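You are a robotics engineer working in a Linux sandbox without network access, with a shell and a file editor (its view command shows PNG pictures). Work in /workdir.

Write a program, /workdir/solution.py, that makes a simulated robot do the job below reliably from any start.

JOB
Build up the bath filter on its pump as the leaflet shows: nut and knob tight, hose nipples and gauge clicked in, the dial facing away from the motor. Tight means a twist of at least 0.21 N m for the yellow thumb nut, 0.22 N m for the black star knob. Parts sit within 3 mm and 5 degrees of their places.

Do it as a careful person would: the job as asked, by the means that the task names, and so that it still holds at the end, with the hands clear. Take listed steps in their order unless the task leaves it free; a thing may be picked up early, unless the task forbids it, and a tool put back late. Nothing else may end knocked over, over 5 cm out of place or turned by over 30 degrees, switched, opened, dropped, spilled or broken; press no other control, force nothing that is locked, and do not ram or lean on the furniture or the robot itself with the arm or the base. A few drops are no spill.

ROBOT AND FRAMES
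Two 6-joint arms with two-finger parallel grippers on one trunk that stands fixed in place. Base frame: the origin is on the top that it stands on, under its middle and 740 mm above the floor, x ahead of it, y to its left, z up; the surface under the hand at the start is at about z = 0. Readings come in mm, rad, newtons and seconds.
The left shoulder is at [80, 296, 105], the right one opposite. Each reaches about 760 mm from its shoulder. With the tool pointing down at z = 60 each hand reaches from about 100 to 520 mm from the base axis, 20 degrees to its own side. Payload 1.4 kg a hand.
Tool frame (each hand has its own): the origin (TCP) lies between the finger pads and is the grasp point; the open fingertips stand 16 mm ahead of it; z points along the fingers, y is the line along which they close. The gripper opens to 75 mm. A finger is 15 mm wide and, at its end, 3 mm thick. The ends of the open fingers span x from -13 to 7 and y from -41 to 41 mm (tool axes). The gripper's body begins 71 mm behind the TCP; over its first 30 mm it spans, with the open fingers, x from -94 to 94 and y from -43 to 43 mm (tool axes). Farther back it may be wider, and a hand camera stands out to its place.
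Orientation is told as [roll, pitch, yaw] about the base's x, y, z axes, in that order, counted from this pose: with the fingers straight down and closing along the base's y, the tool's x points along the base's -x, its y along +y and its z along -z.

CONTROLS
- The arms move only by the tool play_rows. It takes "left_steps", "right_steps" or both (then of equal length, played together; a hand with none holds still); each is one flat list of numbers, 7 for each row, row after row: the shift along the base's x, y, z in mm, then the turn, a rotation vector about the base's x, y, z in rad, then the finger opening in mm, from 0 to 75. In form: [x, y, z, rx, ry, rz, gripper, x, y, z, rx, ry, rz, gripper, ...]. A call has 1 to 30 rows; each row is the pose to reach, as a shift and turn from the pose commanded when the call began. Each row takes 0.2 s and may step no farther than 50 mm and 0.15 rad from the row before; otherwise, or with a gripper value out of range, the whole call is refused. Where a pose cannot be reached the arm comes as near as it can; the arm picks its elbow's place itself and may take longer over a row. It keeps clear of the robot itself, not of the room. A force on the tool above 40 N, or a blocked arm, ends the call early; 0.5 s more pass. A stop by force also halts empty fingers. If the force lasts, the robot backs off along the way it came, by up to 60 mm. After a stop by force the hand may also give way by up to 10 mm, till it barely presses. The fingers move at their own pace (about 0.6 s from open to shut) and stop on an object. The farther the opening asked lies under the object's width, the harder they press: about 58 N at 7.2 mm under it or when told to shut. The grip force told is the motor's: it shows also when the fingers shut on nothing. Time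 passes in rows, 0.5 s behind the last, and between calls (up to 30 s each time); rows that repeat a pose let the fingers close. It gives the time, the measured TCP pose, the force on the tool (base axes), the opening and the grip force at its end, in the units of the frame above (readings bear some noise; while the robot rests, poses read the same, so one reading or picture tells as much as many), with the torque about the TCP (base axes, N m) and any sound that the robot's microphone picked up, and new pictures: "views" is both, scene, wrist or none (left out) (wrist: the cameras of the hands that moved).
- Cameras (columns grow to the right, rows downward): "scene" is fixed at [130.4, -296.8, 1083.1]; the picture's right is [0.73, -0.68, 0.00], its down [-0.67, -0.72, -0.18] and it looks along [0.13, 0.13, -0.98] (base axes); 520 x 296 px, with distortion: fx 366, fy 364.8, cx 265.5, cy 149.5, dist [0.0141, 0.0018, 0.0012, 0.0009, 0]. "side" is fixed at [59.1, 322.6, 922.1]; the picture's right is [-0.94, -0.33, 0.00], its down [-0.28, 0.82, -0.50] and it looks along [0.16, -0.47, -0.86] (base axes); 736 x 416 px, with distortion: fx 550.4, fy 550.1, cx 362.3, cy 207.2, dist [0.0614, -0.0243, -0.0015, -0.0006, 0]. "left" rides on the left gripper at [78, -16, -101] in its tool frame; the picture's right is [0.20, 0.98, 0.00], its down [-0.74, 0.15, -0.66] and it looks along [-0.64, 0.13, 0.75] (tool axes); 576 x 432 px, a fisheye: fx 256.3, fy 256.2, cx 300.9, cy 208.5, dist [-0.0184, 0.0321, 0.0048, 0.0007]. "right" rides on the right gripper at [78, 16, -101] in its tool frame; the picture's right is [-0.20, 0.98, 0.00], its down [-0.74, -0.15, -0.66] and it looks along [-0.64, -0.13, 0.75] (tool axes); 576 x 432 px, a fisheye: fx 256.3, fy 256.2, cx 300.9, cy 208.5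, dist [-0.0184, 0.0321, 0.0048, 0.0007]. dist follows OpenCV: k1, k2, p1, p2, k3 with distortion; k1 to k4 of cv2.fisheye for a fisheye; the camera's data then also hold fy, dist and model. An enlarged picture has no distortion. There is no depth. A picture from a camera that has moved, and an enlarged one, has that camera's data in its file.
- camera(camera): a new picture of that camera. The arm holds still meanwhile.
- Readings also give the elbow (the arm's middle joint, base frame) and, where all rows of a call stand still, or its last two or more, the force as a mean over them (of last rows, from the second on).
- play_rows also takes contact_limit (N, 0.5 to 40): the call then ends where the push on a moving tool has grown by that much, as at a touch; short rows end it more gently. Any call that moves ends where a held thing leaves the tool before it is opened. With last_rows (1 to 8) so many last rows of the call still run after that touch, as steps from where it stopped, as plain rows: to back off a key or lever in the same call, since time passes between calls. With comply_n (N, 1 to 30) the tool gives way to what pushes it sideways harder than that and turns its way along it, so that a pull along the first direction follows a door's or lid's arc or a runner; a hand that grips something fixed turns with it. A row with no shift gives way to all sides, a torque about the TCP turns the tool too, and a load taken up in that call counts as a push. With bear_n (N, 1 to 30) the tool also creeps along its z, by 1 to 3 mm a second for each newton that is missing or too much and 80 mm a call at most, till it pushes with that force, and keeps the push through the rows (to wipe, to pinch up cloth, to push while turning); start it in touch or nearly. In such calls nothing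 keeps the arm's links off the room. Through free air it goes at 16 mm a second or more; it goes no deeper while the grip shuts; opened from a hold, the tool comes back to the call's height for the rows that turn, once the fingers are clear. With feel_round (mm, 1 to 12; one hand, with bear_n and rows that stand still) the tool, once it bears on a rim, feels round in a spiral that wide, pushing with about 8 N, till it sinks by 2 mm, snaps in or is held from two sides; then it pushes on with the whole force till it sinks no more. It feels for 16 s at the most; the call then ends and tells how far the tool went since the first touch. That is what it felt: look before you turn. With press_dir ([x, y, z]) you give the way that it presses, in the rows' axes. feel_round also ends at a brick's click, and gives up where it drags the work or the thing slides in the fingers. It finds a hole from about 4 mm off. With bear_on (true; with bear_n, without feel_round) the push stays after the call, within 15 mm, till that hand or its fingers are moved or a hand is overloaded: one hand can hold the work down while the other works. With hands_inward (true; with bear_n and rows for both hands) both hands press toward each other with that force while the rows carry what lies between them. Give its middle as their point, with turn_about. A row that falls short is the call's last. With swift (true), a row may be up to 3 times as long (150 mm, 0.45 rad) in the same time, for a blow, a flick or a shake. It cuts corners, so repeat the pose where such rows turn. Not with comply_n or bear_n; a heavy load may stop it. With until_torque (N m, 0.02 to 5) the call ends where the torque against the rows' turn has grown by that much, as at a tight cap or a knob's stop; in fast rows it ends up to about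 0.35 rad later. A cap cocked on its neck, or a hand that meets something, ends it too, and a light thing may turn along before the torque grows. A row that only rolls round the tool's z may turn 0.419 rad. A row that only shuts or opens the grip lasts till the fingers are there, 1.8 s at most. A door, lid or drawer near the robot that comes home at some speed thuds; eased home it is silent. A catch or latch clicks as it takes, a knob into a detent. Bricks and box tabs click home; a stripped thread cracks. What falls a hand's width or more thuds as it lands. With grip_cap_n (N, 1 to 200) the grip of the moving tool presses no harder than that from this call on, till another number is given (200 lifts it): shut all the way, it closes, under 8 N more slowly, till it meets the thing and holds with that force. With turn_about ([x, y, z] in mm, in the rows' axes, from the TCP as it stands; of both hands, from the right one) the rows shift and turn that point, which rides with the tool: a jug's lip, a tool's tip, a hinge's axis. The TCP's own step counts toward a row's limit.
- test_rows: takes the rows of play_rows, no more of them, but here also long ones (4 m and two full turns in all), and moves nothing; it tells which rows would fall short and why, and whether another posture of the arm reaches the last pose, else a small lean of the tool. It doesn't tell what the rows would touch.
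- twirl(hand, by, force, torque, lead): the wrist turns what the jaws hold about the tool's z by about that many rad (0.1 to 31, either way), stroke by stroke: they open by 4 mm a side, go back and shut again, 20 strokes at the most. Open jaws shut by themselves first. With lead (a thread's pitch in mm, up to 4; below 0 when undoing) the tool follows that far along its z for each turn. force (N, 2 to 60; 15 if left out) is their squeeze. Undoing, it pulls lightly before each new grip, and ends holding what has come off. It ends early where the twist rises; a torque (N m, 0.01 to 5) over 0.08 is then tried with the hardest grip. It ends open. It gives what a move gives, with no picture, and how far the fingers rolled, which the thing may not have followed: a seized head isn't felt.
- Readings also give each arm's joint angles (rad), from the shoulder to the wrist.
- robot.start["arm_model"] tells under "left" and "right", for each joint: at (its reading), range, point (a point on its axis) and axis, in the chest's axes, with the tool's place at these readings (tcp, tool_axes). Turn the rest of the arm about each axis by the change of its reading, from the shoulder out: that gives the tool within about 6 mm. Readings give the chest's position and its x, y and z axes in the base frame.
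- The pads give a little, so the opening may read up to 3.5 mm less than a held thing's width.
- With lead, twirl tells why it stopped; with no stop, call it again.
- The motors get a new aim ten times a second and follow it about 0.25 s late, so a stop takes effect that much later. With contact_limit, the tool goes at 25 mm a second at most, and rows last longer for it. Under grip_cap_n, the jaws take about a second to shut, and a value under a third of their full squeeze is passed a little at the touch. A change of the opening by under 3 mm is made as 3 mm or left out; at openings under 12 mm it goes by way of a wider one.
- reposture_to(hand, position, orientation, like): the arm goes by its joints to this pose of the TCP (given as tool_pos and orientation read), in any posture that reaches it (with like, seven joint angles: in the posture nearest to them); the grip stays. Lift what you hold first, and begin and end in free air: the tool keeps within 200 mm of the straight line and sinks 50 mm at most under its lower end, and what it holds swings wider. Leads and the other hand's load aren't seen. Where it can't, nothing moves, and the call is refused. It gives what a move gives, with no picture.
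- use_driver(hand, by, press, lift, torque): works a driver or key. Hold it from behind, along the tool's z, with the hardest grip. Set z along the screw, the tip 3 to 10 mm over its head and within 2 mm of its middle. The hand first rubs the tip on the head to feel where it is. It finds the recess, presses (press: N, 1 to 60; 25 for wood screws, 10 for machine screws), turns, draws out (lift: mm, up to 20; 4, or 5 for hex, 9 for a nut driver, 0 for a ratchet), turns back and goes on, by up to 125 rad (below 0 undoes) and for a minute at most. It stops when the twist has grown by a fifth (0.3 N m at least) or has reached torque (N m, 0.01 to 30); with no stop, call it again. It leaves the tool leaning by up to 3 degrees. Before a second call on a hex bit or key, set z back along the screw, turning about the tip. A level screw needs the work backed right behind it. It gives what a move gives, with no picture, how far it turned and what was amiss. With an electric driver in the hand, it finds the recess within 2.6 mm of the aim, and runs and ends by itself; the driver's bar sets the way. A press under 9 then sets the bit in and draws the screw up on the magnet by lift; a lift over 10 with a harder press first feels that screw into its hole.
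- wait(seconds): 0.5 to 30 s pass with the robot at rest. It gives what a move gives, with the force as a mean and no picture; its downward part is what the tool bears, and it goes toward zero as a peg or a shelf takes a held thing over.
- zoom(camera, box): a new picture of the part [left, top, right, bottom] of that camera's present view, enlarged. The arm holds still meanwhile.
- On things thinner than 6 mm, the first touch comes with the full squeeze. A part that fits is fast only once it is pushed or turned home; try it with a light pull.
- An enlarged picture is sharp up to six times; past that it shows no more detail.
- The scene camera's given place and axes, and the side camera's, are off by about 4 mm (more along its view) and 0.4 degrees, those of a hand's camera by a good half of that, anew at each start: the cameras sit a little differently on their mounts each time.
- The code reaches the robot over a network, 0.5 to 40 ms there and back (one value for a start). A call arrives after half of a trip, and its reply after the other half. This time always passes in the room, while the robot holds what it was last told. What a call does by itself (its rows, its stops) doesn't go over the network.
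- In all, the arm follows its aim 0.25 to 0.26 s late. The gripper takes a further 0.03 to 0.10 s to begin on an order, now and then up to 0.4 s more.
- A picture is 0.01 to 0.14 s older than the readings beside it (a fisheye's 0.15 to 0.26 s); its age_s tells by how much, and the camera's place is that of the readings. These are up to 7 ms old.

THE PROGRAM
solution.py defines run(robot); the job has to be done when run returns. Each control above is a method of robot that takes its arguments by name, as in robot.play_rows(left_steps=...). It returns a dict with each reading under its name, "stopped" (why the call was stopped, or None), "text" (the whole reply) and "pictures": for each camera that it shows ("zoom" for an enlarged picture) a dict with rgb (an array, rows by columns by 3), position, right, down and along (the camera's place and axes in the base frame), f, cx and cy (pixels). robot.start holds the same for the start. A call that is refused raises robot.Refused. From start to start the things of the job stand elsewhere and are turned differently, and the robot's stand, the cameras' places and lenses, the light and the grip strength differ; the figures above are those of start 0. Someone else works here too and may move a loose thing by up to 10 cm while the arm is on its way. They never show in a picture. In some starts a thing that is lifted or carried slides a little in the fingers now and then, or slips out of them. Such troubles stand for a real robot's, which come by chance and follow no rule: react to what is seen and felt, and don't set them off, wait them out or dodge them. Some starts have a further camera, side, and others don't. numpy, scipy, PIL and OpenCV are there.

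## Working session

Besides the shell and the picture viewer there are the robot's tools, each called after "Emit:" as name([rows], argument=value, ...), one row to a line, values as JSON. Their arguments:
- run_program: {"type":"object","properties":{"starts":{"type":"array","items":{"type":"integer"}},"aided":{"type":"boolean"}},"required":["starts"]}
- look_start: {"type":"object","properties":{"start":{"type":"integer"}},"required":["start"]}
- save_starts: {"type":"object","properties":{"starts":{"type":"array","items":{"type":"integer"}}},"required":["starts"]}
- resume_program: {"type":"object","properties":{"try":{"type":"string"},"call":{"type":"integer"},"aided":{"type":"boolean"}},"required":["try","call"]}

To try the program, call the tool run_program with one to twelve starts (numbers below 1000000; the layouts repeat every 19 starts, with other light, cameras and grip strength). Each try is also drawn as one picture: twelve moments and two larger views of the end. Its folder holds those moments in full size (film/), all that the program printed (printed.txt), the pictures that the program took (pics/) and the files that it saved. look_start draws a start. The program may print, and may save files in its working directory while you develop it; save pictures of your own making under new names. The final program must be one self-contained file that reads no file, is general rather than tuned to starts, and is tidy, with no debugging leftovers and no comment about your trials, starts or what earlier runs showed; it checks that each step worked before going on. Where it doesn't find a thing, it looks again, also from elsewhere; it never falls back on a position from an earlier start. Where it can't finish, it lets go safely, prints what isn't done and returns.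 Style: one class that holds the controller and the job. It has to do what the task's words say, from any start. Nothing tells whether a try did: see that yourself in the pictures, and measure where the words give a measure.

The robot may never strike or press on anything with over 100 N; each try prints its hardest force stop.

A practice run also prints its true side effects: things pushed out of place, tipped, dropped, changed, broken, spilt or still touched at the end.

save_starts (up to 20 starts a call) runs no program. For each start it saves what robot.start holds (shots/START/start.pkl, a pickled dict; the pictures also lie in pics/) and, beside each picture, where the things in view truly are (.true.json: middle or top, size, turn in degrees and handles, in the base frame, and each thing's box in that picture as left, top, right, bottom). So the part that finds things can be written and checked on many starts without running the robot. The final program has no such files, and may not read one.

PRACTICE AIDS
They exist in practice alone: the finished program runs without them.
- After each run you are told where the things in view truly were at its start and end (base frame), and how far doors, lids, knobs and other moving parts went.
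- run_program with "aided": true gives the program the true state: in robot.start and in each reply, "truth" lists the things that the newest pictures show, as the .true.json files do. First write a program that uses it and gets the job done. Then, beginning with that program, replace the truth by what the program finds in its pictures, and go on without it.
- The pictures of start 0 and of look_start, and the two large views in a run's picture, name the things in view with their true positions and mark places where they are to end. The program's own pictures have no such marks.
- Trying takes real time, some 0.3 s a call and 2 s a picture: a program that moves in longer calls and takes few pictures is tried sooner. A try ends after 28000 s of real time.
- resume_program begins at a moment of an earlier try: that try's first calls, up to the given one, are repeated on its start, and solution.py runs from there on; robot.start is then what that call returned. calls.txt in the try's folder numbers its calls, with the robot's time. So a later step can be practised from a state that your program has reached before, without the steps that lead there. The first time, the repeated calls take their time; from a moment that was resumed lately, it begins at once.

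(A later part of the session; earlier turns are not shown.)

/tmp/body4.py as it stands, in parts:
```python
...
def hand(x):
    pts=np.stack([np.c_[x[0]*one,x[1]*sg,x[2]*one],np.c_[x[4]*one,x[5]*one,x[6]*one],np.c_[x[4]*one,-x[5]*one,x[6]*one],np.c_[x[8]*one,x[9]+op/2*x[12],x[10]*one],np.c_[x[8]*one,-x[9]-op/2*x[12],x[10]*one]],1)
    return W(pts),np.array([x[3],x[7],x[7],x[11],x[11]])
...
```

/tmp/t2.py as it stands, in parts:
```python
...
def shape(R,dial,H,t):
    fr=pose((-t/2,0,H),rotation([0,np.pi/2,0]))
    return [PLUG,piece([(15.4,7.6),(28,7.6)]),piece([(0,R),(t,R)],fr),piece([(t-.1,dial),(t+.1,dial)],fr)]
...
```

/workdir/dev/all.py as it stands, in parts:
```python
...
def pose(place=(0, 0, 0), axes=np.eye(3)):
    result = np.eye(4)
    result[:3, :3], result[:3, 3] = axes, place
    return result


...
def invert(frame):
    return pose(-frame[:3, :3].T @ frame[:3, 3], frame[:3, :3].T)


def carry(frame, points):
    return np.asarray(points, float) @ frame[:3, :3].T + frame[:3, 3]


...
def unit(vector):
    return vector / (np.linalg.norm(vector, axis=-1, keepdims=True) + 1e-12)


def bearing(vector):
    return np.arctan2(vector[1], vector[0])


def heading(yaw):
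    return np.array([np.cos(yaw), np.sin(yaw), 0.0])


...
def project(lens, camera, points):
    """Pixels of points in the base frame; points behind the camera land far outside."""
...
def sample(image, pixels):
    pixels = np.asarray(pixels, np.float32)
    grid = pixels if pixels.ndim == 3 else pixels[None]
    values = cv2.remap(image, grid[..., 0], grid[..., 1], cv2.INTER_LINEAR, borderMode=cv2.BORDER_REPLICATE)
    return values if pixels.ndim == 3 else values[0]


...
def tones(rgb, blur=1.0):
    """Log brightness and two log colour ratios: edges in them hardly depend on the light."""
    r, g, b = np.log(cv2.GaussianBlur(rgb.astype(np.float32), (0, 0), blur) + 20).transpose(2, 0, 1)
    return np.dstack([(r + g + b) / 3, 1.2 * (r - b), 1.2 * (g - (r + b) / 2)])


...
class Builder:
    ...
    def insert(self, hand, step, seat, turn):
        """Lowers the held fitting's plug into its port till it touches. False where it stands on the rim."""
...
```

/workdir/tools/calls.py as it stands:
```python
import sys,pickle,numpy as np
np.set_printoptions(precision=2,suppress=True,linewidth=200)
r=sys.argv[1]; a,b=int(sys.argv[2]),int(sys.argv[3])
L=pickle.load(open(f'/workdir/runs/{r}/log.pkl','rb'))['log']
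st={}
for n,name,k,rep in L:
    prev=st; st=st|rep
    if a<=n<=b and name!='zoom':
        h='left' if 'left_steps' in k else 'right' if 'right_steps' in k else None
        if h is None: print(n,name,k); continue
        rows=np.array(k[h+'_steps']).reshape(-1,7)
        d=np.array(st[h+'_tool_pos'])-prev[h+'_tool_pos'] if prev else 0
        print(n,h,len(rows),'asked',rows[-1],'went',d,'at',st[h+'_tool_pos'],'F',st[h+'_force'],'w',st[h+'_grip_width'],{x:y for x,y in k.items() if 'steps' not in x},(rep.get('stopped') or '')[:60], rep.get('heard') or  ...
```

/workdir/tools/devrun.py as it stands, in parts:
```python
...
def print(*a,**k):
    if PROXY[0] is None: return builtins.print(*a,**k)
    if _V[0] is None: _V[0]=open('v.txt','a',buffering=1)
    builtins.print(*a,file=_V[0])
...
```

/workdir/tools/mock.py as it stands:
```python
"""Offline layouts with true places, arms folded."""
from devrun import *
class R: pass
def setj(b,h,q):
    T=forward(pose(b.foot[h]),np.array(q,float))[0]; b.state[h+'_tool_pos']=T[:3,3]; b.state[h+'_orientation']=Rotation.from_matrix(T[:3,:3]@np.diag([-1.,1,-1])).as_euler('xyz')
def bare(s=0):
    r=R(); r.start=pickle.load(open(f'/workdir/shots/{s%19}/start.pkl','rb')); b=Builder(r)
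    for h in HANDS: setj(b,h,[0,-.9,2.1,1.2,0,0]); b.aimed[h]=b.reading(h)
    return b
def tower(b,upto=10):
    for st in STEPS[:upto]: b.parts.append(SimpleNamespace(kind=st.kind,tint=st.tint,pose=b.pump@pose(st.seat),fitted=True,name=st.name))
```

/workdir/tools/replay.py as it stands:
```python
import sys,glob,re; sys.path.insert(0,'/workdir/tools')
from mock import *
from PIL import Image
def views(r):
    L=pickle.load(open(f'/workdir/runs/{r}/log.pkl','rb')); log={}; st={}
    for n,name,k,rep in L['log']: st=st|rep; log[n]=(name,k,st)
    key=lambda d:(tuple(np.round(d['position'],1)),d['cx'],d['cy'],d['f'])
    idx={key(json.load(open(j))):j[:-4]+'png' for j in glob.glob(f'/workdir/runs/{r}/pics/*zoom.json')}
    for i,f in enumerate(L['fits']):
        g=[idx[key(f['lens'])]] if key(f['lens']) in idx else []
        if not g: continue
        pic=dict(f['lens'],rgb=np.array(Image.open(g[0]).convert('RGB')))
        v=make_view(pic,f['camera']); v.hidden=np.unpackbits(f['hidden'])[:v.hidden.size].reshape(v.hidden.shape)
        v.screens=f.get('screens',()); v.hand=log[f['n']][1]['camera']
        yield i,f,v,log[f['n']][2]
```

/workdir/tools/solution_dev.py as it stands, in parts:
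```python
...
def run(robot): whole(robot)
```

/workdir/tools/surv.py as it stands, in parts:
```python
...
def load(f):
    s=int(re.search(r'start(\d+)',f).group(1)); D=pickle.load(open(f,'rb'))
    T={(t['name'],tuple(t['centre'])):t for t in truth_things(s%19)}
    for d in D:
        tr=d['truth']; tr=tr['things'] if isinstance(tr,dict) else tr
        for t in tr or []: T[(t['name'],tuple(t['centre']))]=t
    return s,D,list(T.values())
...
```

View /workdir/view/a.png

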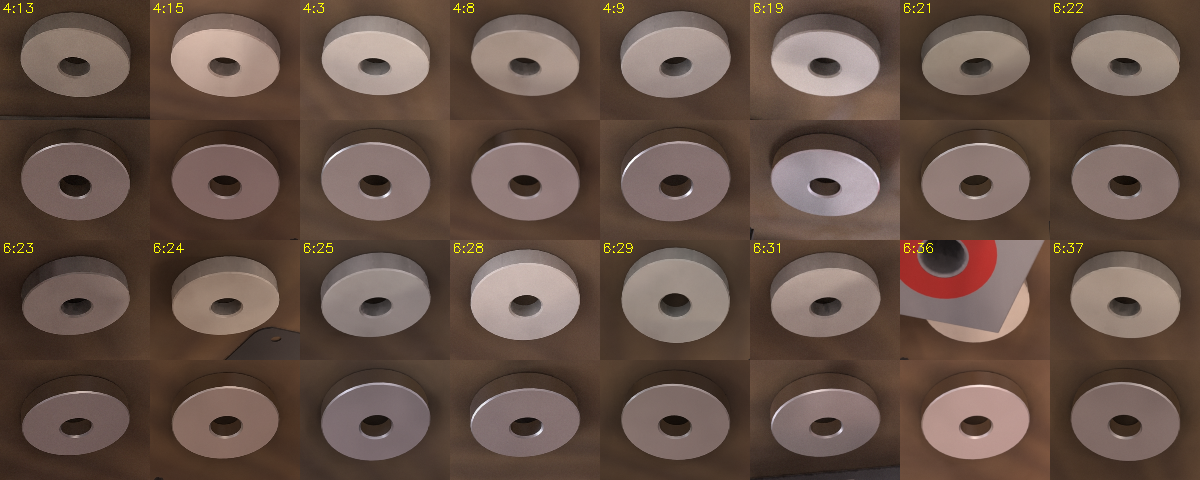

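```bash
cd /workdir; export OMP_NUM_THREADS=1 OPENBLAS_NUM_THREADS=1; cat > /tmp/w2.py <<'E'
import sys; sys.path.insert(0,'/workdir/tools')
from replay import *
for r,got in pickle.load(open('/tmp/ws.pkl','rb')):
    o=r[2:]
    for n in('white disc','steel plate'):
        if n not in got: continue
        f,l,c=got[n]; T=tones(l['rgb']); b=bearing(c[:3,3]-f['pose'][:3,3])
        out=np.array([heading(b+a) for a in np.linspace(-.8,.8,15)])
        wall,top,bench=(np.median(sample(T,project(l,c,f['pose'][:3,3]+rad*out+z*UP)),0) for rad,z in((23,4),(16,8),(29,0)))
        d=top-bench; o+='  | %s wall-bench %s top-bench %s share %.2f'%(n[0],wall-bench,d,(wall-bench)@d/(d@d))
    print(o)
E
python3 /tmp/w2.py
```

```text
4_start0  | w wall-bench [ 0.11 -0.19  0.  ] top-bench [ 0.69 -0.28  0.01] share 0.23
4_start1  | w wall-bench [ 0.49 -0.32  0.01] top-bench [ 0.76 -0.29 -0.  ] share 0.70
4_start10  | w wall-bench [ 0.33 -0.37 -0.01] top-bench [ 0.71 -0.27  0.  ] share 0.58
4_start13  | w wall-bench [ 0.33 -0.25 -0.01] top-bench [ 0.72 -0.28 -0.  ] share 0.51  | s wall-bench [-0.15 -0.01  0.  ] top-bench [ 0.55 -0.23 -0.04] share -0.22
4_start15  | w wall-bench [ 0.28 -0.26 -0.02] top-bench [ 0.71 -0.3  -0.  ] share 0.47  | s wall-bench [-0.09 -0.01 -0.  ] top-bench [ 0.6  -0.28 -0.05] share -0.12
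4_start17
4_start18
4_start3  | w wall-bench [ 0.45 -0.36 -0.01] top-bench [ 0.74 -0.33 -0.01] share 0.70  | s wall-bench [-0.18 -0.01 -0.  ] top-bench [ 0.46 -0.28 -0.05] share -0.27
4_start4  | w wall-bench [ 0.38 -0.28 -0.02] top-bench [ 0.72 -0.31 -0.01] share 0.58
4_start6
4_start8  | w wall-bench [ 0.45 -0.33 -0.01] top-bench [ 0.74 -0.28  0.  ] share 0.68  | s wall-bench [-0.19 -0.05  0.02] top-bench [ 0.54 -0.33 -0.04] share -0.22
4_start9  | w wall-bench [ 0.45 -0.33 -0.01] top-bench [ 0.71 -0.31 -0.01] share 0.70  | s wall-bench [-0.12 -0.   -0.  ] top-bench [ 0.46 -0.28 -0.05] share -0.18
6_start19  | w wall-bench [ 0.03 -0.23 -0.01] top-bench [ 0.72 -0.33 -0.  ] share 0.15  | s wall-bench [-0.09 -0.01 -0.01] top-bench [ 0.79 -0.35 -0.02] share -0.09
6_start20  | w wall-bench [ 0.4  -0.32  0.  ] top-bench [ 0.74 -0.28 -0.01] share 0.61
6_start21  | w wall-bench [ 0.37 -0.29 -0.01] top-bench [ 0.75 -0.28  0.  ] share 0.56  | s wall-bench [-0.17 -0.01  0.01] top-bench [ 0.52 -0.3  -0.05] share -0.24
6_start22  | w wall-bench [ 0.37 -0.33 -0.01] top-bench [ 0.73 -0.3  -0.  ] share 0.59  | s wall-bench [-0.18 -0.01 -0.  ] top-bench [ 0.52 -0.27 -0.05] share -0.26
6_start23  | w wall-bench [ 0.23 -0.29 -0.01] top-bench [ 0.59 -0.28 -0.01] share 0.51  | s wall-bench [-0.08 -0.05  0.01] top-bench [ 0.56 -0.29 -0.04] share -0.07
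6_start24  | w wall-bench [ 0.52 -0.28  0.  ] top-bench [ 0.8  -0.25  0.01] share 0.69  | s wall-bench [-0.17 -0.    0.  ] top-bench [ 0.55 -0.26 -0.04] share -0.24
6_start25  | w wall-bench [ 0.43 -0.28 -0.02] top-bench [ 0.68 -0.26 -0.  ] share 0.69  | s wall-bench [-0.09 -0.06 -0.01] top-bench [ 0.47 -0.31 -0.06] share -0.07
6_start28  | w wall-bench [ 0.44 -0.34 -0.01] top-bench [ 0.72 -0.32 -0.01] share 0.69  | s wall-bench [-0.13 -0.03 -0.01] top-bench [ 0.49 -0.29 -0.05] share -0.16
6_start29  | w wall-bench [ 0.41 -0.35 -0.01] top-bench [ 0.69 -0.31 -0.01] share 0.69  | s wall-bench [-0.15 -0.    0.  ] top-bench [ 0.6  -0.26 -0.03] share -0.21
6_start31  | w wall-bench [ 0.32 -0.3  -0.01] top-bench [ 0.7 -0.3 -0. ] share 0.54  | s wall-bench [-0.05 -0.02 -0.  ] top-bench [ 0.51 -0.29 -0.04] share -0.06
6_start36  | w wall-bench [-0.01 -0.01 -0.  ] top-bench [-0.07  1.15 -0.51] share -0.00  | s wall-bench [-0.15 -0.01 -0.  ] top-bench [ 0.6  -0.33 -0.04] share -0.18
6_start37  | w wall-bench [ 0.38 -0.3  -0.  ] top-bench [ 0.72 -0.28  0.  ] share 0.60  | s wall-bench [-0.15 -0.   -0.  ] top-bench [ 0.49 -0.29 -0.05] share -0.22
```

```bash
cd /workdir; awk '/checkpoint .* star knob/{p=1} p' runs/026_start31/v.txt | cut -c1-200 | grep -v "^pump" | head -12; cat > tools/show.py <<'E'
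"""show.py RUN k1 k2 ... : montage of fit overlays"""
import sys,cv2,numpy as np
T=[];run=None
for a in sys.argv[1:]:
    if '_' in a: run=a; continue
    im=cv2.imread(f'/workdir/runs/{run}/f{int(a):03d}.jpg'); h=min(im.shape[:2]); o=(im.shape[1]-h)//2
    im=cv2.resize(im,(380,int(380*im.shape[0]/im.shape[1])),interpolation=cv2.INTER_AREA); t=np.zeros((380,380,3),np.uint8); t[:min(380,im.shape[0])]=im[:380]
    cv2.putText(t,run[-2:]+':'+a,(4,16),0,.55,(0,255,255),2); T.append(t)
while len(T)%4 and len(T)>4: T.append(0*T[0])
cv2.imwrite('/workdir/view/a.png',np.vstack([np.hstack(T[k:k+4]) for k in range(0,len(T),4)]))
E
```

```text
== checkpoint 327 t=536.2 star knob
PLAN star knob [-154.9 -475.2] right lean 36 cost 0.3  (0.3s)
   [328] TEXT right hand would fall short: row 24 (row 24: joint 6 at its end (1 is at the shoulder); short by 24.0 mm and 3.91 rad; another posture of the arm reaches the last pose)
   [331] fit96 see_loose knob step [-12.9    0.71   1.14] [-0.05  0.04  7.28] sup 0.20 n 126 sur 1.7
!! star knob: the knob is not where it was
parts dark gauge 521,-519 0.98 h19 | blue nipple 205,-253 0.95 h-90 | red nipple 410,-403 0.69 h165 | dark knob -156,-438 0.57
  [344] t=560 recover -> None
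PLAN star knob [-156.12 -438.18] right lean 36 cost 0.8  (0.1s)
   [345] TEXT right hand would fall short: row 19 (row 19: joint 1 at its end (1 is at the shoulder); short by 28.0 mm and 4.73 rad; another posture of the arm reaches the last pose)
   [348] fit97 see_loose knob step [ 3.48 10.8   2.99] [-0.09  0.25 -1.73] sup 0.22 n 127 sur 3.5
!! star knob: the knob is not where it was
   [350] TEXT right hand would fall short: row 19 (row 19: joint 4 at its end (1 is at the shoulder); short by 21.0 mm and 5.306 rad; another posture of the arm reaches the last pose)
```

```bash
cd /workdir; grep "^parts" runs/026_start31/v.txt | sed 's/parts/\n/' | tr '|' '\n' | grep knob | tr '\n' ';'; python3 - <<'E'
import cv2,numpy as np,glob
ns=sorted(int(f.split('plan')[1][:-4]) for f in glob.glob('runs/026_start31/plan*.jpg')); print(ns)
def crop(f,x0,x1,y0,y1):
    im=cv2.imread(f); return im[int((900-y1)/1.5):int((900-y0)/1.5),int((x0+200)/1.5):int((x1+200)/1.5)]
cv2.imwrite('view/a.png',np.hstack([crop(f'runs/026_start31/plan{n}.jpg',-200,400,-650,-150) for n in ns[:2]+ns[4:5]]))
E
grep -c "TEXT" runs/026_*/v.txt | tr '\n' ' '; grep -h "TEXT" runs/026_*/v.txt | sed 's/.*(row [0-9]*: //; s/[0-9.]* mm.*//' | cut -c1-70 | sort | uniq -c | sort -rn | head
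```

```text
 dark knob 520,-524 0.73 ; dark knob -139,-479 0.51; dark knob -139,-479 0.51; dark knob -139,-479 0.51; dark knob -156,-438 0.57; dark knob -104,-217 0.44; dark knob -21,-679 0.41; dark knob -154,-441 0.40; dark knob 469,-487 0.60;[9, 24, 35, 46, 344, 361, 370, 381, 399, 408, 419, 430, 446, 463, 472, 483, 494, 509, 512, 517]
runs/026_start19/v.txt:3 runs/026_start20/v.txt:8 runs/026_start21/v.txt:17 runs/026_start22/v.txt:3 runs/026_start23/v.txt:25 runs/026_start24/v.txt:11 runs/026_start25/v.txt:5 runs/026_start28/v.txt:5 runs/026_start29/v.txt:3 runs/026_start31/v.txt:8 runs/026_start36/v.txt:32 runs/026_start37/v.txt:0      60 the arm would meet the robot's body; short by 
     22 joint 4 at its end (1 is at the shoulder); short by 
      5 the arm would meet the other arm; short by 
      4 joint 6 at its end (1 is at the shoulder); short by 
      2 joint 1 at its end (1 is at the shoulder); short by 
      1 joint 4, 6 at its end (1 is at the shoulder); short by 
      1    [970] TEXT heard: snap
      1    [961] TEXT heard: snap
      1    [877] TEXT heard: snap
      1    [874] TEXT heard: snap
```

View /workdir/view/a.png

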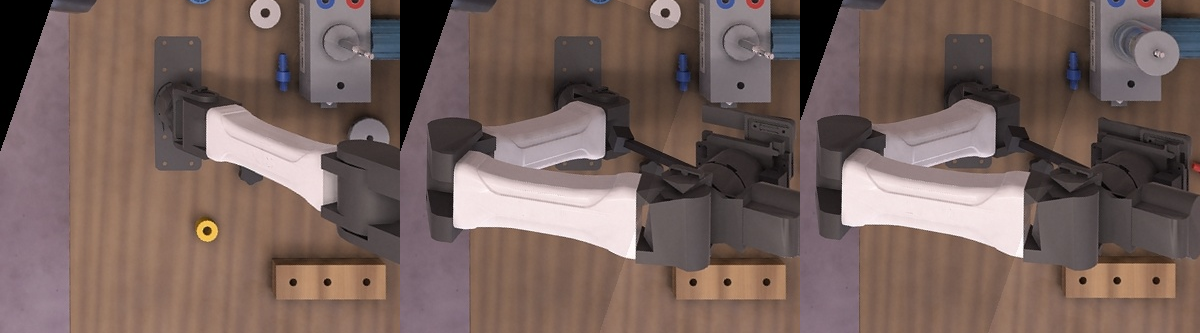

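```bash
cd /workdir; cat > tools/part.sh <<'E'
#!/bin/bash
# part.sh RUN 'step name' [lines]
awk -v s="$2" '/^== checkpoint/{p=index($0,s)>0} p' /workdir/runs/$1/v.txt | grep -v "^pump" | sed 's/ step \[/ [/; s/  */ /g; s/hand would fall short: //; s/(1 is at the shoulder)//' | cut -c1-${4:-150} | head -${3:-30}
E
chmod +x tools/part.sh; tools/part.sh 026_start36 "third blue" 22; echo; tools/part.sh 026_start24 "red nipple" 22
```

```text
== checkpoint 116 t=144.3 third blue grid
PLAN third blue grid [196.65 202.2 ] right lean 23 cost 3.9 (0.4s)
 [117] TEXT right row 12, 13, 14, 15 (row 12: the arm would meet the other arm; short by 19.0 mm and 0.105 rad; no clear posture reaches the last pose
 [118] TEXT right hand out of reach, approached as far as the arm can: row 23 (row 23: the arm would meet the other arm; short by 7.0 mm and 0.035 rad
!! third blue grid: the right arm was held up: it fell short
parts dark gauge 428,-588 1.06 h-175 | blue nipple 189,-383 1.03 h70 | light disc 307,-20 0.98 | yellow nut 67,-449 0.98 | light lid 267,-416 0.98 | b
 [130] t=175 recover -> None
PLAN third blue grid [197.49 202.87] right lean 31 cost 4.1 (0.4s)
 [131] TEXT right row 16, 17, 18 (row 16: the arm would meet the other arm; short by 6.0 mm and 0.07 rad; no clear posture reaches the last pose from 
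 [132] TEXT right hand out of reach, approached as far as the arm can: row 22 (row 22: the arm would meet the other arm; short by 6.0 mm and 0.087 rad
!! third blue grid: the right arm was held up: it fell short
 [133] TEXT right hand out of reach, approached as far as the arm can: row 1 (row 1: the arm would meet the other arm; short by 7.0 mm and 0.0 rad)
parts dark gauge 428,-588 1.06 h-175 | blue nipple 189,-383 1.03 h70 | light disc 307,-20 0.98 | yellow nut 67,-449 0.98 | light lid 267,-416 0.98 | b
 [144] t=215 recover -> None
PLAN third blue grid [197.49 202.87] right lean 31 cost 4.2 (0.3s)
 [148] fit38 see_loose disc [ 1.99 -3.36 0.77] [ 0.22 -0.02 -1.43] sup 0.93 n 219 sur 1.3
 [151] fit39 see_loose disc [-0.02 0.81 -0.47] [ 0.03 -0.01 0. ] sup 0.97 n 207 sur 0.7
 [155] t=239 pick -> True
 [158] fit40 see_pump [-0.1 0.69 -0.1 ] [-0.02 -0.03 0.08] sup 0.98 n 251 sur 1.1
 [159] fit41 see_load disc [-1.35 0.84 1.52] [-0.07 0.12 0.02] sup 0.97 n 153 sur 3.6
 [161] fit42 see_pump [-0.06 0.01 -0.02] [ 0.02 -0.03 -0.02] sup 0.99 n 249 sur 0.3
 [162] fit43 see_load disc [-1.48 0.48 1.5 ] [-0.03 0.11 0. ] sup 0.98 n 152 sur 3.3

== checkpoint 565 t=932.7 red nipple
PLAN red nipple [ 119.28 -407.14] right lean -15 cost 21.6 via [ 100. -120.] (0.7s)
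 [566] TEXT right row 20 (row 20: joint 4, 6 at its end ; short by 14.0 mm and 3.473 rad; another posture of the arm reaches the last pose)
 [568] t=943 overlook -> True
 [569] fit148 see_loose nipple [ 0.55 0.92 -2.07] [ 0.07 -0.03 -3.17] sup 0.64 n 240 sur 2.9
 [572] fit149 see_loose nipple [-0.84 1.16 -0.69] [ 0.04 -0.01 -0.24] sup 0.74 n 248 sur 1.2
 [574] fit150 see_loose nipple [0.06 0.06 0.64] [ 0.01 -0. 0.03] sup 0.69 n 243 sur 0.9
 [575] TEXT right hand out of reach, approached as far as the arm can: row 2 (row 2: the arm would meet the robot's body; short by 9.0 mm and 0.0 rad)
 [576] TEXT right hand out of reach, approached as far as the arm can: row 1 (row 1: the arm would meet the robot's body; short by 10.0 mm and 0.0 rad
 [577] TEXT right hand out of reach, approached as far as the arm can: row 1 (row 1: the arm would meet the robot's body; short by 9.0 mm and 0.0 rad)
!! red nipple: the hand does not get down to the nipple
parts red nipple 119,-407 0.96 h-105
 [592] t=957 recover -> None
PLAN red nipple [ 119.61 -407.16] right lean -30 cost 19.6 via [100. -90.] (2.4s)
 [594] t=974 overlook -> True
 [595] fit151 see_loose nipple [ 0.01 0.79 -1.95] [ 0.07 -0.03 -3.29] sup 0.62 n 241 sur 2.8
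 [598] fit152 see_loose nipple [-0.19 1.31 -0.41] [-0.02 0. -0.24] sup 0.77 n 238 sur 0.8
 [602] fit153 see_loose nipple [-0.27 -0.07 -0.26] [ 0. -0. -0.04] sup 0.81 n 249 sur 0.4
 [607] t=987 pick -> True
 [608] TEXT right row 17, 18, 19, 20, 21, 22, 23, 24, 25, 26, 27, 28, 29, 30 (row 17: joint 4 at its end ; short by 14.0 mm and 5.201 rad; another pos
 [614] t=1009 put_down -> None
PLAN red nipple [100. -90.] left lean 32 cost 4.1 (0.2s)
```

```bash
cd /workdir; tools/part.sh 026_start28 "blue nipple" 400 130 | grep -v see_pump | sed -n '1,32p'
```

```text
== checkpoint 503 t=877.4 blue nipple
PLAN blue nipple [ 71.64 -543.07] right lean -15 cost 12.4 via [ 40. -510.] (1.0s)
 [504] TEXT right row 16 (row 16: joint 4 at its end ; short by 19.0 mm and 4.154 rad; another posture of the arm reaches the last
 [506] t=887 overlook -> True
 [507] fit132 see_loose nipple [ 2.99 3.02 -2.35] [ 0.15 -0.05 0.14] sup 0.81 n 277 sur 3.1
 [510] fit133 see_loose nipple [-0.27 1.96 -0.29] [ 0.04 -0.01 -0.09] sup 0.88 n 276 sur 1.0
 [513] fit134 see_loose nipple [ 0.26 -0.27 0.52] [0.01 0. 0.15] sup 0.88 n 274 sur 0.7
 [518] t=899 pick -> True
 [524] t=911 put_down -> None
PLAN blue nipple [ 40. -510.] right lean 32 cost 3.7 (0.2s)
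 [525] TEXT right row 22 (row 22: joint 6 at its end ; short by 6.0 mm and 2.81 rad; another posture of the arm reaches the last p
 [527] t=921 overlook -> True
 [528] fit135 see_loose nipple [ 0.8 -2.14 -0.2 ] [ 0.02 0.03 -2.06] sup 0.59 n 241 sur 0.5
 [531] fit136 see_loose nipple [-1.47 0.28 2.1 ] [-0.05 0.02 -0.2 ] sup 0.65 n 206 sur 2.9
 [533] fit137 see_loose nipple [-1.56 0.76 0.41] [ 0.02 0.08 -0.26] sup 0.67 n 195 sur 1.1
 [536] t=931 pick -> True
 [541] fit139 see_load nipple [ 0.43 -0.01 -0.05] [ 0.26 -0.5 0.42] sup 0.84 n 56 sur 2.0
 [544] fit141 see_load nipple [ 0.19 0.74 -0.84] [ 0.09 -1.05 0.15] sup 0.94 n 53 sur 2.7
 [544] t=945 aim -> 5.59
 [546] t=948 insert -> False
 [551] fit143 see_load nipple [ 0.28 0.36 -0.43] [ 0.12 -0.7 0.2 ] sup 0.87 n 55 sur 1.9
 [555] fit145 see_load nipple [ 0.46 0.01 -0.21] [ 0.16 -0.61 0.26] sup 0.93 n 57 sur 1.7
 [555] t=953 aim -> 5.59
 [557] t=956 insert -> False
 [562] fit147 see_load nipple [-0.3 0.03 -2.19] [ 0.18 -2.99 0.33] sup 0.87 n 63 sur 4.0
 [566] fit149 see_load nipple [-0.46 0.32 -2.58] [ 0.15 -3.26 0.3 ] sup 0.91 n 60 sur 4.4
 [569] fit151 see_load nipple [-0.52 0.06 -2.42] [ 0.12 -3.36 0.23] sup 0.87 n 63 sur 4.2
 [569] t=963 aim -> 5.59
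 [571] t=966 insert -> False
 [576] fit153 see_load nipple [0.01 0.46 0.29] [-0.11 -1.4 -0.18] sup 0.63 n 63 sur 2.7
 [576] fit154 see_load nipple [-1.55 0.54 -4.87] [-0.06 -6.36 -0.07] sup 0.90 n 62 sur 1.4
 [580] fit156 see_load nipple [-0.04 -0.25 -0.16] [ 0.09 -0.53 0.19] sup 0.86 n 64 sur 1.0
```

```bash
cd /workdir; python3 tools/calls.py 026_start28 531 558 | cut -c1-230; python3 tools/show.py 026_start28 135 136 137 138 139 140 141 149
```

```text
532 right 4 asked [ -1.52   0.05 -19.    -0.     0.    -0.    23.  ] went [ -0.8   0.5 -19. ] at [21.5, -510.9, 47.5] F [-0.4, -1.2, -0.4] w 22.8 {}  
534 right 4 asked [ -2.13   0.39 -21.21  -0.     0.    -0.01  23.  ] went [ -3.1   0.  -21.5] at [18.4, -510.9, 26.0] F [1.2, -0.3, 1.3] w 22.8 {}  
535 right 7 asked [-0.37 -0.01 -0.11 -0.    0.   -0.    0.  ] went [ 0.2 -0.5 -0.3] at [18.6, -511.4, 25.7] F [0.6, -0.1, 0.5] w 11.0 {'grip_cap_n': 40}  
536 right 2 asked [ 0.52  0.01 24.85 -0.   -0.   -0.    0.  ] went [ 0.6 -0.9 24.6] at [19.2, -512.3, 50.3] F [0.7, 1.1, -2.2] w 11.0 {}  
537 right 30 asked [277.63 381.15  61.08  -1.68   1.17   2.09  75.  ] went [0. 0. 0.] at [19.2, -512.3, 50.3] F [0.7, 1.1, -2.2] w 11.0 {}  
538 right 25 asked [358.41 430.58 244.34  -1.19   0.24   2.32   0.  ] went [357.1 431.8 243.8] at [376.3, -80.5, 294.1] F [-2.5, -5.2, -5.6] w 11.0 {}  
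539 right 13 asked [ -80.69  -50.01 -183.46   -0.78   -0.17   -0.06    0.  ] went [ -80.7  -52.6 -183.2] at [295.6, -133.1, 110.9] F [0.8, 2.6, 1.2] w 11.0 {}  
542 right 3 asked [  0.92   1.4  -13.25  -0.02  -0.     0.     0.  ] went [  1.5   1.9 -13.1] at [297.1, -131.2, 97.8] F [0.7, 2.3, -0.6] w 11.0 {}  
545 right 7 asked [ -0.1   -0.06 -14.06  -0.    -0.01  -0.     0.  ] went [ 2.4  0.3 -3.4] at [299.5, -130.9, 94.4] F [-0.1, -2.2, 5.6] w 11.0 {}  
546 right 2 asked [ 1.97  0.43  7.53 -0.03 -0.02  0.02  0.  ] went [0.9 1.3 0.9] at [300.4, -129.6, 95.3] F [-1.2, -4.1, 3.7] w 11.0 {}  
547 right 1 asked [-3.57 -2.13  7.82  0.05  0.04 -0.02  0.  ] went [-5.  -1.6  4.7] at [295.4, -131.2, 100.0] F [0.4, 4.9, -0.3] w 11.0 {}  
548 right 1 asked [ 1.85  0.12 10.52 -0.01 -0.01 -0.   75.  ] went [0. 0. 0.] at [295.4, -131.2, 100.0] F [0.4, 4.9, -0.3] w 11.0 {}  
549 right 4 asked [ 1.85  0.12 10.52 -0.01 -0.01 -0.    0.  ] went [ 2.2 -0.5  9.7] at [297.6, -131.7, 109.7] F [-0.5, -0.4, -1.3] w 11.0 {}  
552 right 3 asked [ -0.2   -1.   -12.91   0.     0.     0.     0.  ] went [  0.   -1.2 -11.3] at [297.6, -132.9, 98.4] F [-0.9, -0.3, 0.8] w 11.0 {}  
553 right 3 asked [-0.19  0.25 -0.6  -0.   -0.    0.    0.  ] went [-0.7  0.6 -1.8] at [296.9, -132.3, 96.6] F [-0.1, -3.0, 0.3] w 11.0 {}  
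556 right 7 asked [ -0.43   0.47 -13.25   0.     0.     0.     0.  ] went [ 0.7 -1.1 -2.7] at [297.6, -133.4, 93.9] F [-4.0, 2.1, 6.1] w 11.3 {}  
557 right 2 asked [ 0.68 -1.07  7.19 -0.03 -0.01  0.01  0.  ] went [0.3 0.3 0.7] at [297.9, -133.1, 94.6] F [-3.1, -0.1, 2.0] w 11.3 {}  
558 right 1 asked [-1.13  1.03  8.51  0.05  0.02 -0.02  0.  ] went [-1.1  0.7  5.4] at [296.8, -132.4, 100.0] F [-1.5, 1.3, -1.8] w 11.3 {}  
```

View /workdir/view/a.png

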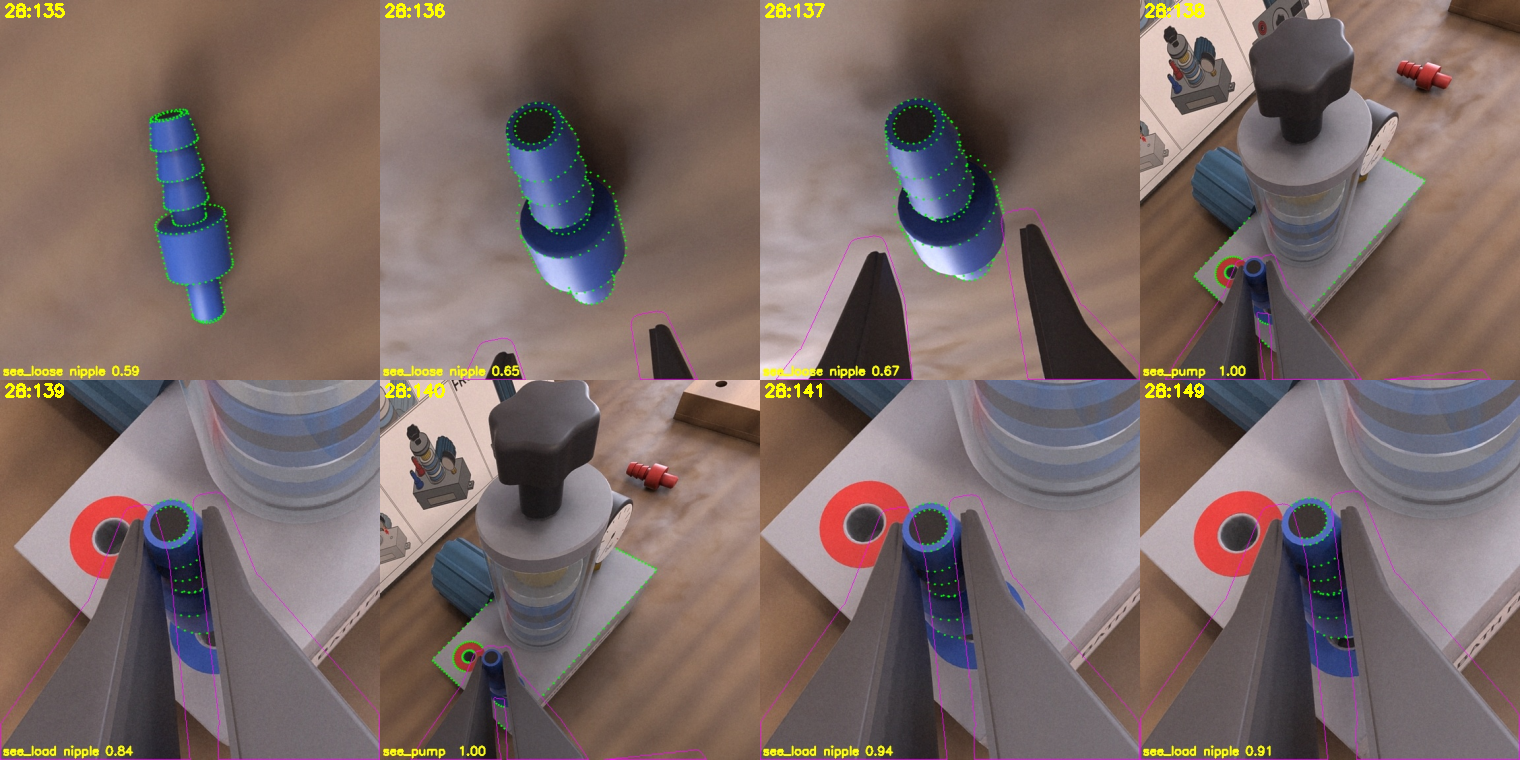

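```bash
cd /workdir; export OMP_NUM_THREADS=1; cat > tools/ins.py <<'E'
import sys,glob,re; sys.path.insert(0,'/workdir/tools')
from mock import *
for r in sorted(glob.glob(f'/workdir/runs/{sys.argv[1]}_*')):
    L=pickle.load(open(r+'/log.pkl','rb')); st={}; log={}
    for n,name,k,rep in L['log']: st=st|rep; log[n]=(name,k,st)
    aim=None; step=''; seq=0; lean=''
    for l in open(r+'/v.txt'):
        m=re.match(r'== checkpoint \d+ t=\S+ (.*)',l)
        if m: step=m.group(1)
        m=re.match(r'PLAN.*\] (\w+) lean (\S+)',l)
        if m: hand,lean=m.groups(); seq=0
        m=re.match(r'\s*\[(\d+)\] t=\S+ (aim|insert) -> (\S+)',l)
        if not m: continue
        if m.group(2)=='aim': aim=int(m.group(1)); continue
        seq+=1
        if seq>1 and m.group(3)=='False': continue
        s0=log[aim][2]; o=''
        ax=Rotation.from_euler('xyz',s0[hand+'_orientation']).as_matrix()@np.diag([-1.,1,-1]); fw=unit(ax[:,2]*(1,1,0)); A=np.array([fw,np.cross(UP,fw),UP])
        f=[f for f in L['fits'] if f['n']==aim][-1]; tip=invert(pose(s0[hand+'_tool_pos'],ax))
        def tipat(s): return carry(pose(s[hand+'_tool_pos'],Rotation.from_euler('xyz',s[hand+'_orientation']).as_matrix()@np.diag([-1.,1,-1])),f['pose'][:3,3])
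        ends=[A@(tipat(log[n][2])-tipat(s0)) for n in range(aim+1,int(m.group(1)))]
        fit_move=A@ax@(f['pose'][:3,3]-f['guess'][:3,3])
        print(r[-2:],step[:5],hand[0],lean,'try',seq,m.group(3)[0],'tip went',np.round(ends[0],1) if ends else '',np.round(ends[-1],1) if len(ends)>1 else '','| fit moved tip',np.round(fit_move,1),'%.2f'%f['support'])
E
python3 tools/ins.py 026
```

```text
19 gauge r 30 try 1 T tip went [  0.9   0.  -13.7] [  2.2   0.  -20.8] | fit moved tip [-0.5  0.4 -2.9] 0.86
19 blue  l 40 try 1 T tip went [ -0.1   0.1 -12.4] [  1.5  -0.2 -13.3] | fit moved tip [0.5 0.5 0.6] 0.79
19 red n l 40 try 1 T tip went [-0.3 -0.1 -7.2] [ -0.1   0.1 -10.7] | fit moved tip [-1.5 -0.  -0.6] 0.76
21 gauge r 30 try 1 F tip went [ 0.8 -0.3 -7.4] [ 2.9 -0.4 -7.8] | fit moved tip [-0.4 -0.8 -1.6] 0.83
21 gauge r 30 try 3 T tip went [ 3.4 -2.  -7.4] [  1.2  -3.2 -13.2] | fit moved tip [-0.7 -0.8 -2. ] 0.75
21 blue  r 40 try 1 T tip went [ -0.   -0.8 -13.1] [  1.   -1.3 -13.6] | fit moved tip [ 0.3 -0.   0.1] 0.85
21 red n r 40 try 1 F tip went [ 2.8 -0.9 -3.4]  | fit moved tip [-1.4  0.4  0.7] 0.87
21 red n r 40 try 2 T tip went [  1.1  -1.  -13.8] [  2.7  -1.3 -14.2] | fit moved tip [-2.7  0.1  1. ] 0.89
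22 gauge l 30 try 1 T tip went [  0.6  -0.2 -12.5] [  2.3   0.1 -19.2] | fit moved tip [-1.6 -1.3 -0.8] 0.82
22 blue  l 40 try 1 T tip went [ 2.2  0.7 -9.3] [  1.    0.6 -11.3] | fit moved tip [ 1.6 -0.7  0.9] 0.95
22 red n l 32 try 1 T tip went [ -0.    1.3 -11. ] [  0.6   0.9 -13.8] | fit moved tip [ 0.7 -0.4  1.1] 0.87
23 gauge r 30 try 1 F tip went [ 2.5  0.9 -6.8] [ 2.5  0.6 -7.7] | fit moved tip [-2.3  0.8 -3.3] 0.87
23 gauge r 30 try 2 T tip went [  1.8  -0.4 -12.5] [  0.7  -0.4 -17.5] | fit moved tip [-5.1  0.4 -3.6] 0.76
24 gauge r 30 try 1 T tip went [ -0.1   0.1 -12.6] [  1.2   0.2 -20.2] | fit moved tip [ 0.5 -0.6 -3.5] 0.87
24 blue  r 40 try 1 T tip went [  0.6  -0.8 -13.4] [  0.8  -0.7 -14.3] | fit moved tip [-0.7  0.3  0.1] 0.88
24 red n l 32 try 1 F tip went [ 1.2 -0.6 -3. ]  | fit moved tip [ 0.1 -1.3  1.3] 0.80
24 red n l 32 try 2 T tip went [  1.    0.1 -14.7] [  2.7   0.  -16.6] | fit moved tip [-0.5 -1.1  1.3] 0.84
25 gauge r 38 try 1 F tip went [ 2.6  0.5 -6.7] [ 4.   0.8 -7.6] | fit moved tip [ 1.1  0.3 -3.5] 0.89
25 gauge r 38 try 1 F tip went [ 3.7 -1.6 -7. ] [ 3.8 -1.2 -8.1] | fit moved tip [ 1.1 -0.1 -2. ] 0.90
25 gauge r 38 try 2 T tip went [ 3.2  1.  -8.2] [  1.5   1.  -11.4] | fit moved tip [ 1.4  0.2 -1.9] 0.87
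25 blue  l 40 try 1 F tip went [ 3.5 -0.1 -1.8]  | fit moved tip [ 1.5 -0.6  0.4] 0.81
25 blue  l 40 try 2 T tip went [  0.7   1.7 -10.8] [  0.9   1.2 -14.6] | fit moved tip [ 1.4 -0.9  0.5] 0.78
25 red n l 32 try 1 F tip went [ 3.5 -0.2 -1.5]  | fit moved tip [-0.2 -0.7  0.4] 0.85
25 red n l 32 try 6 T tip went [  2.4   0.5 -11.4] [  2.2   0.5 -12.7] | fit moved tip [-0.6 -0.1  0.6] 0.71
28 gauge r 30 try 1 T tip went [ -0.1   0.3 -12.7] [  0.6   0.5 -20.5] | fit moved tip [-1.  -1.5 -1.7] 0.89
28 blue  r 32 try 1 F tip went [ 4.6  1.4 -2.9]  | fit moved tip [-0.6 -0.7  0.6] 0.94
28 blue  r 32 try 1 F tip went [ 4.9 -1.1 -3.3]  | fit moved tip [-0.2 -0.2  0.6] 0.90
28 blue  r 32 try 1 F tip went [ 3.  -1.2 -2.6]  | fit moved tip [-0.   0.1  1.1] 0.88
28 blue  r 32 try 1 F tip went [ 4.4 -1.3 -3.3]  | fit moved tip [-0.4 -0.3  0.6] 0.88
28 blue  r 32 try 2 T tip went [ -0.3  -1.4 -12.8] [  1.3  -1.8 -14.8] | fit moved tip [-2.6 -0.2  0.8] 0.91
28 red n l 40 try 1 T tip went [  1.2   0.3 -13.3] [  1.5   0.3 -13.5] | fit moved tip [-1.3  0.1 -0.5] 0.88
29 gauge r 30 try 1 T tip went [  0.    0.8 -12.8] [  0.7   1.2 -21.8] | fit moved tip [-2.   0.4 -0.3] 0.87
29 blue  l 40 try 1 T tip went [ -0.2   0.2 -12.4] [  1.3  -0.3 -13.7] | fit moved tip [-2.5  1.9 -0.1] 0.80
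29 red n l 32 try 1 F tip went [ 4.8 -0.1 -2.9]  | fit moved tip [-1.4  1.7  1.1] 0.87
29 red n l 32 try 5 T tip went [ -0.5   0.8 -11.5] [ -0.6   0.3 -12.5] | fit moved tip [-2.1 -0.3  0.1] 0.88
36 gauge r 30 try 1 T tip went [  0.9   1.  -10.7] [  1.1   0.7 -12.6] | fit moved tip [-0.2 -1.1 -2. ] 0.92
36 blue  r 40 try 1 T tip went [  0.1  -0.6 -12.3] [  1.1  -1.  -13.8] | fit moved tip [-0.5  0.1  0. ] 0.81
36 red n l 32 try 1 F tip went [ 2.8  0.5 -2.8]  | fit moved tip [-2.3 -0.2 -0.5] 0.79
36 red n l 40 try 1 T tip went [  0.7  -0.1 -14.7] [  1.7  -0.4 -15.4] | fit moved tip [-0.2 -0.2  0.3] 0.75
37 gauge r 38 try 1 F tip went [ 5.4  1.1 -8.7] [ 5.1  1.3 -9.6] | fit moved tip [-2.5  0.1 -2.8] 0.82
37 gauge r 38 try 2 T tip went [ 4.7 -0.2 -7.5] [ 4.7  0.3 -8.4] | fit moved tip [-2.4 -0.5 -2.6] 0.85
```

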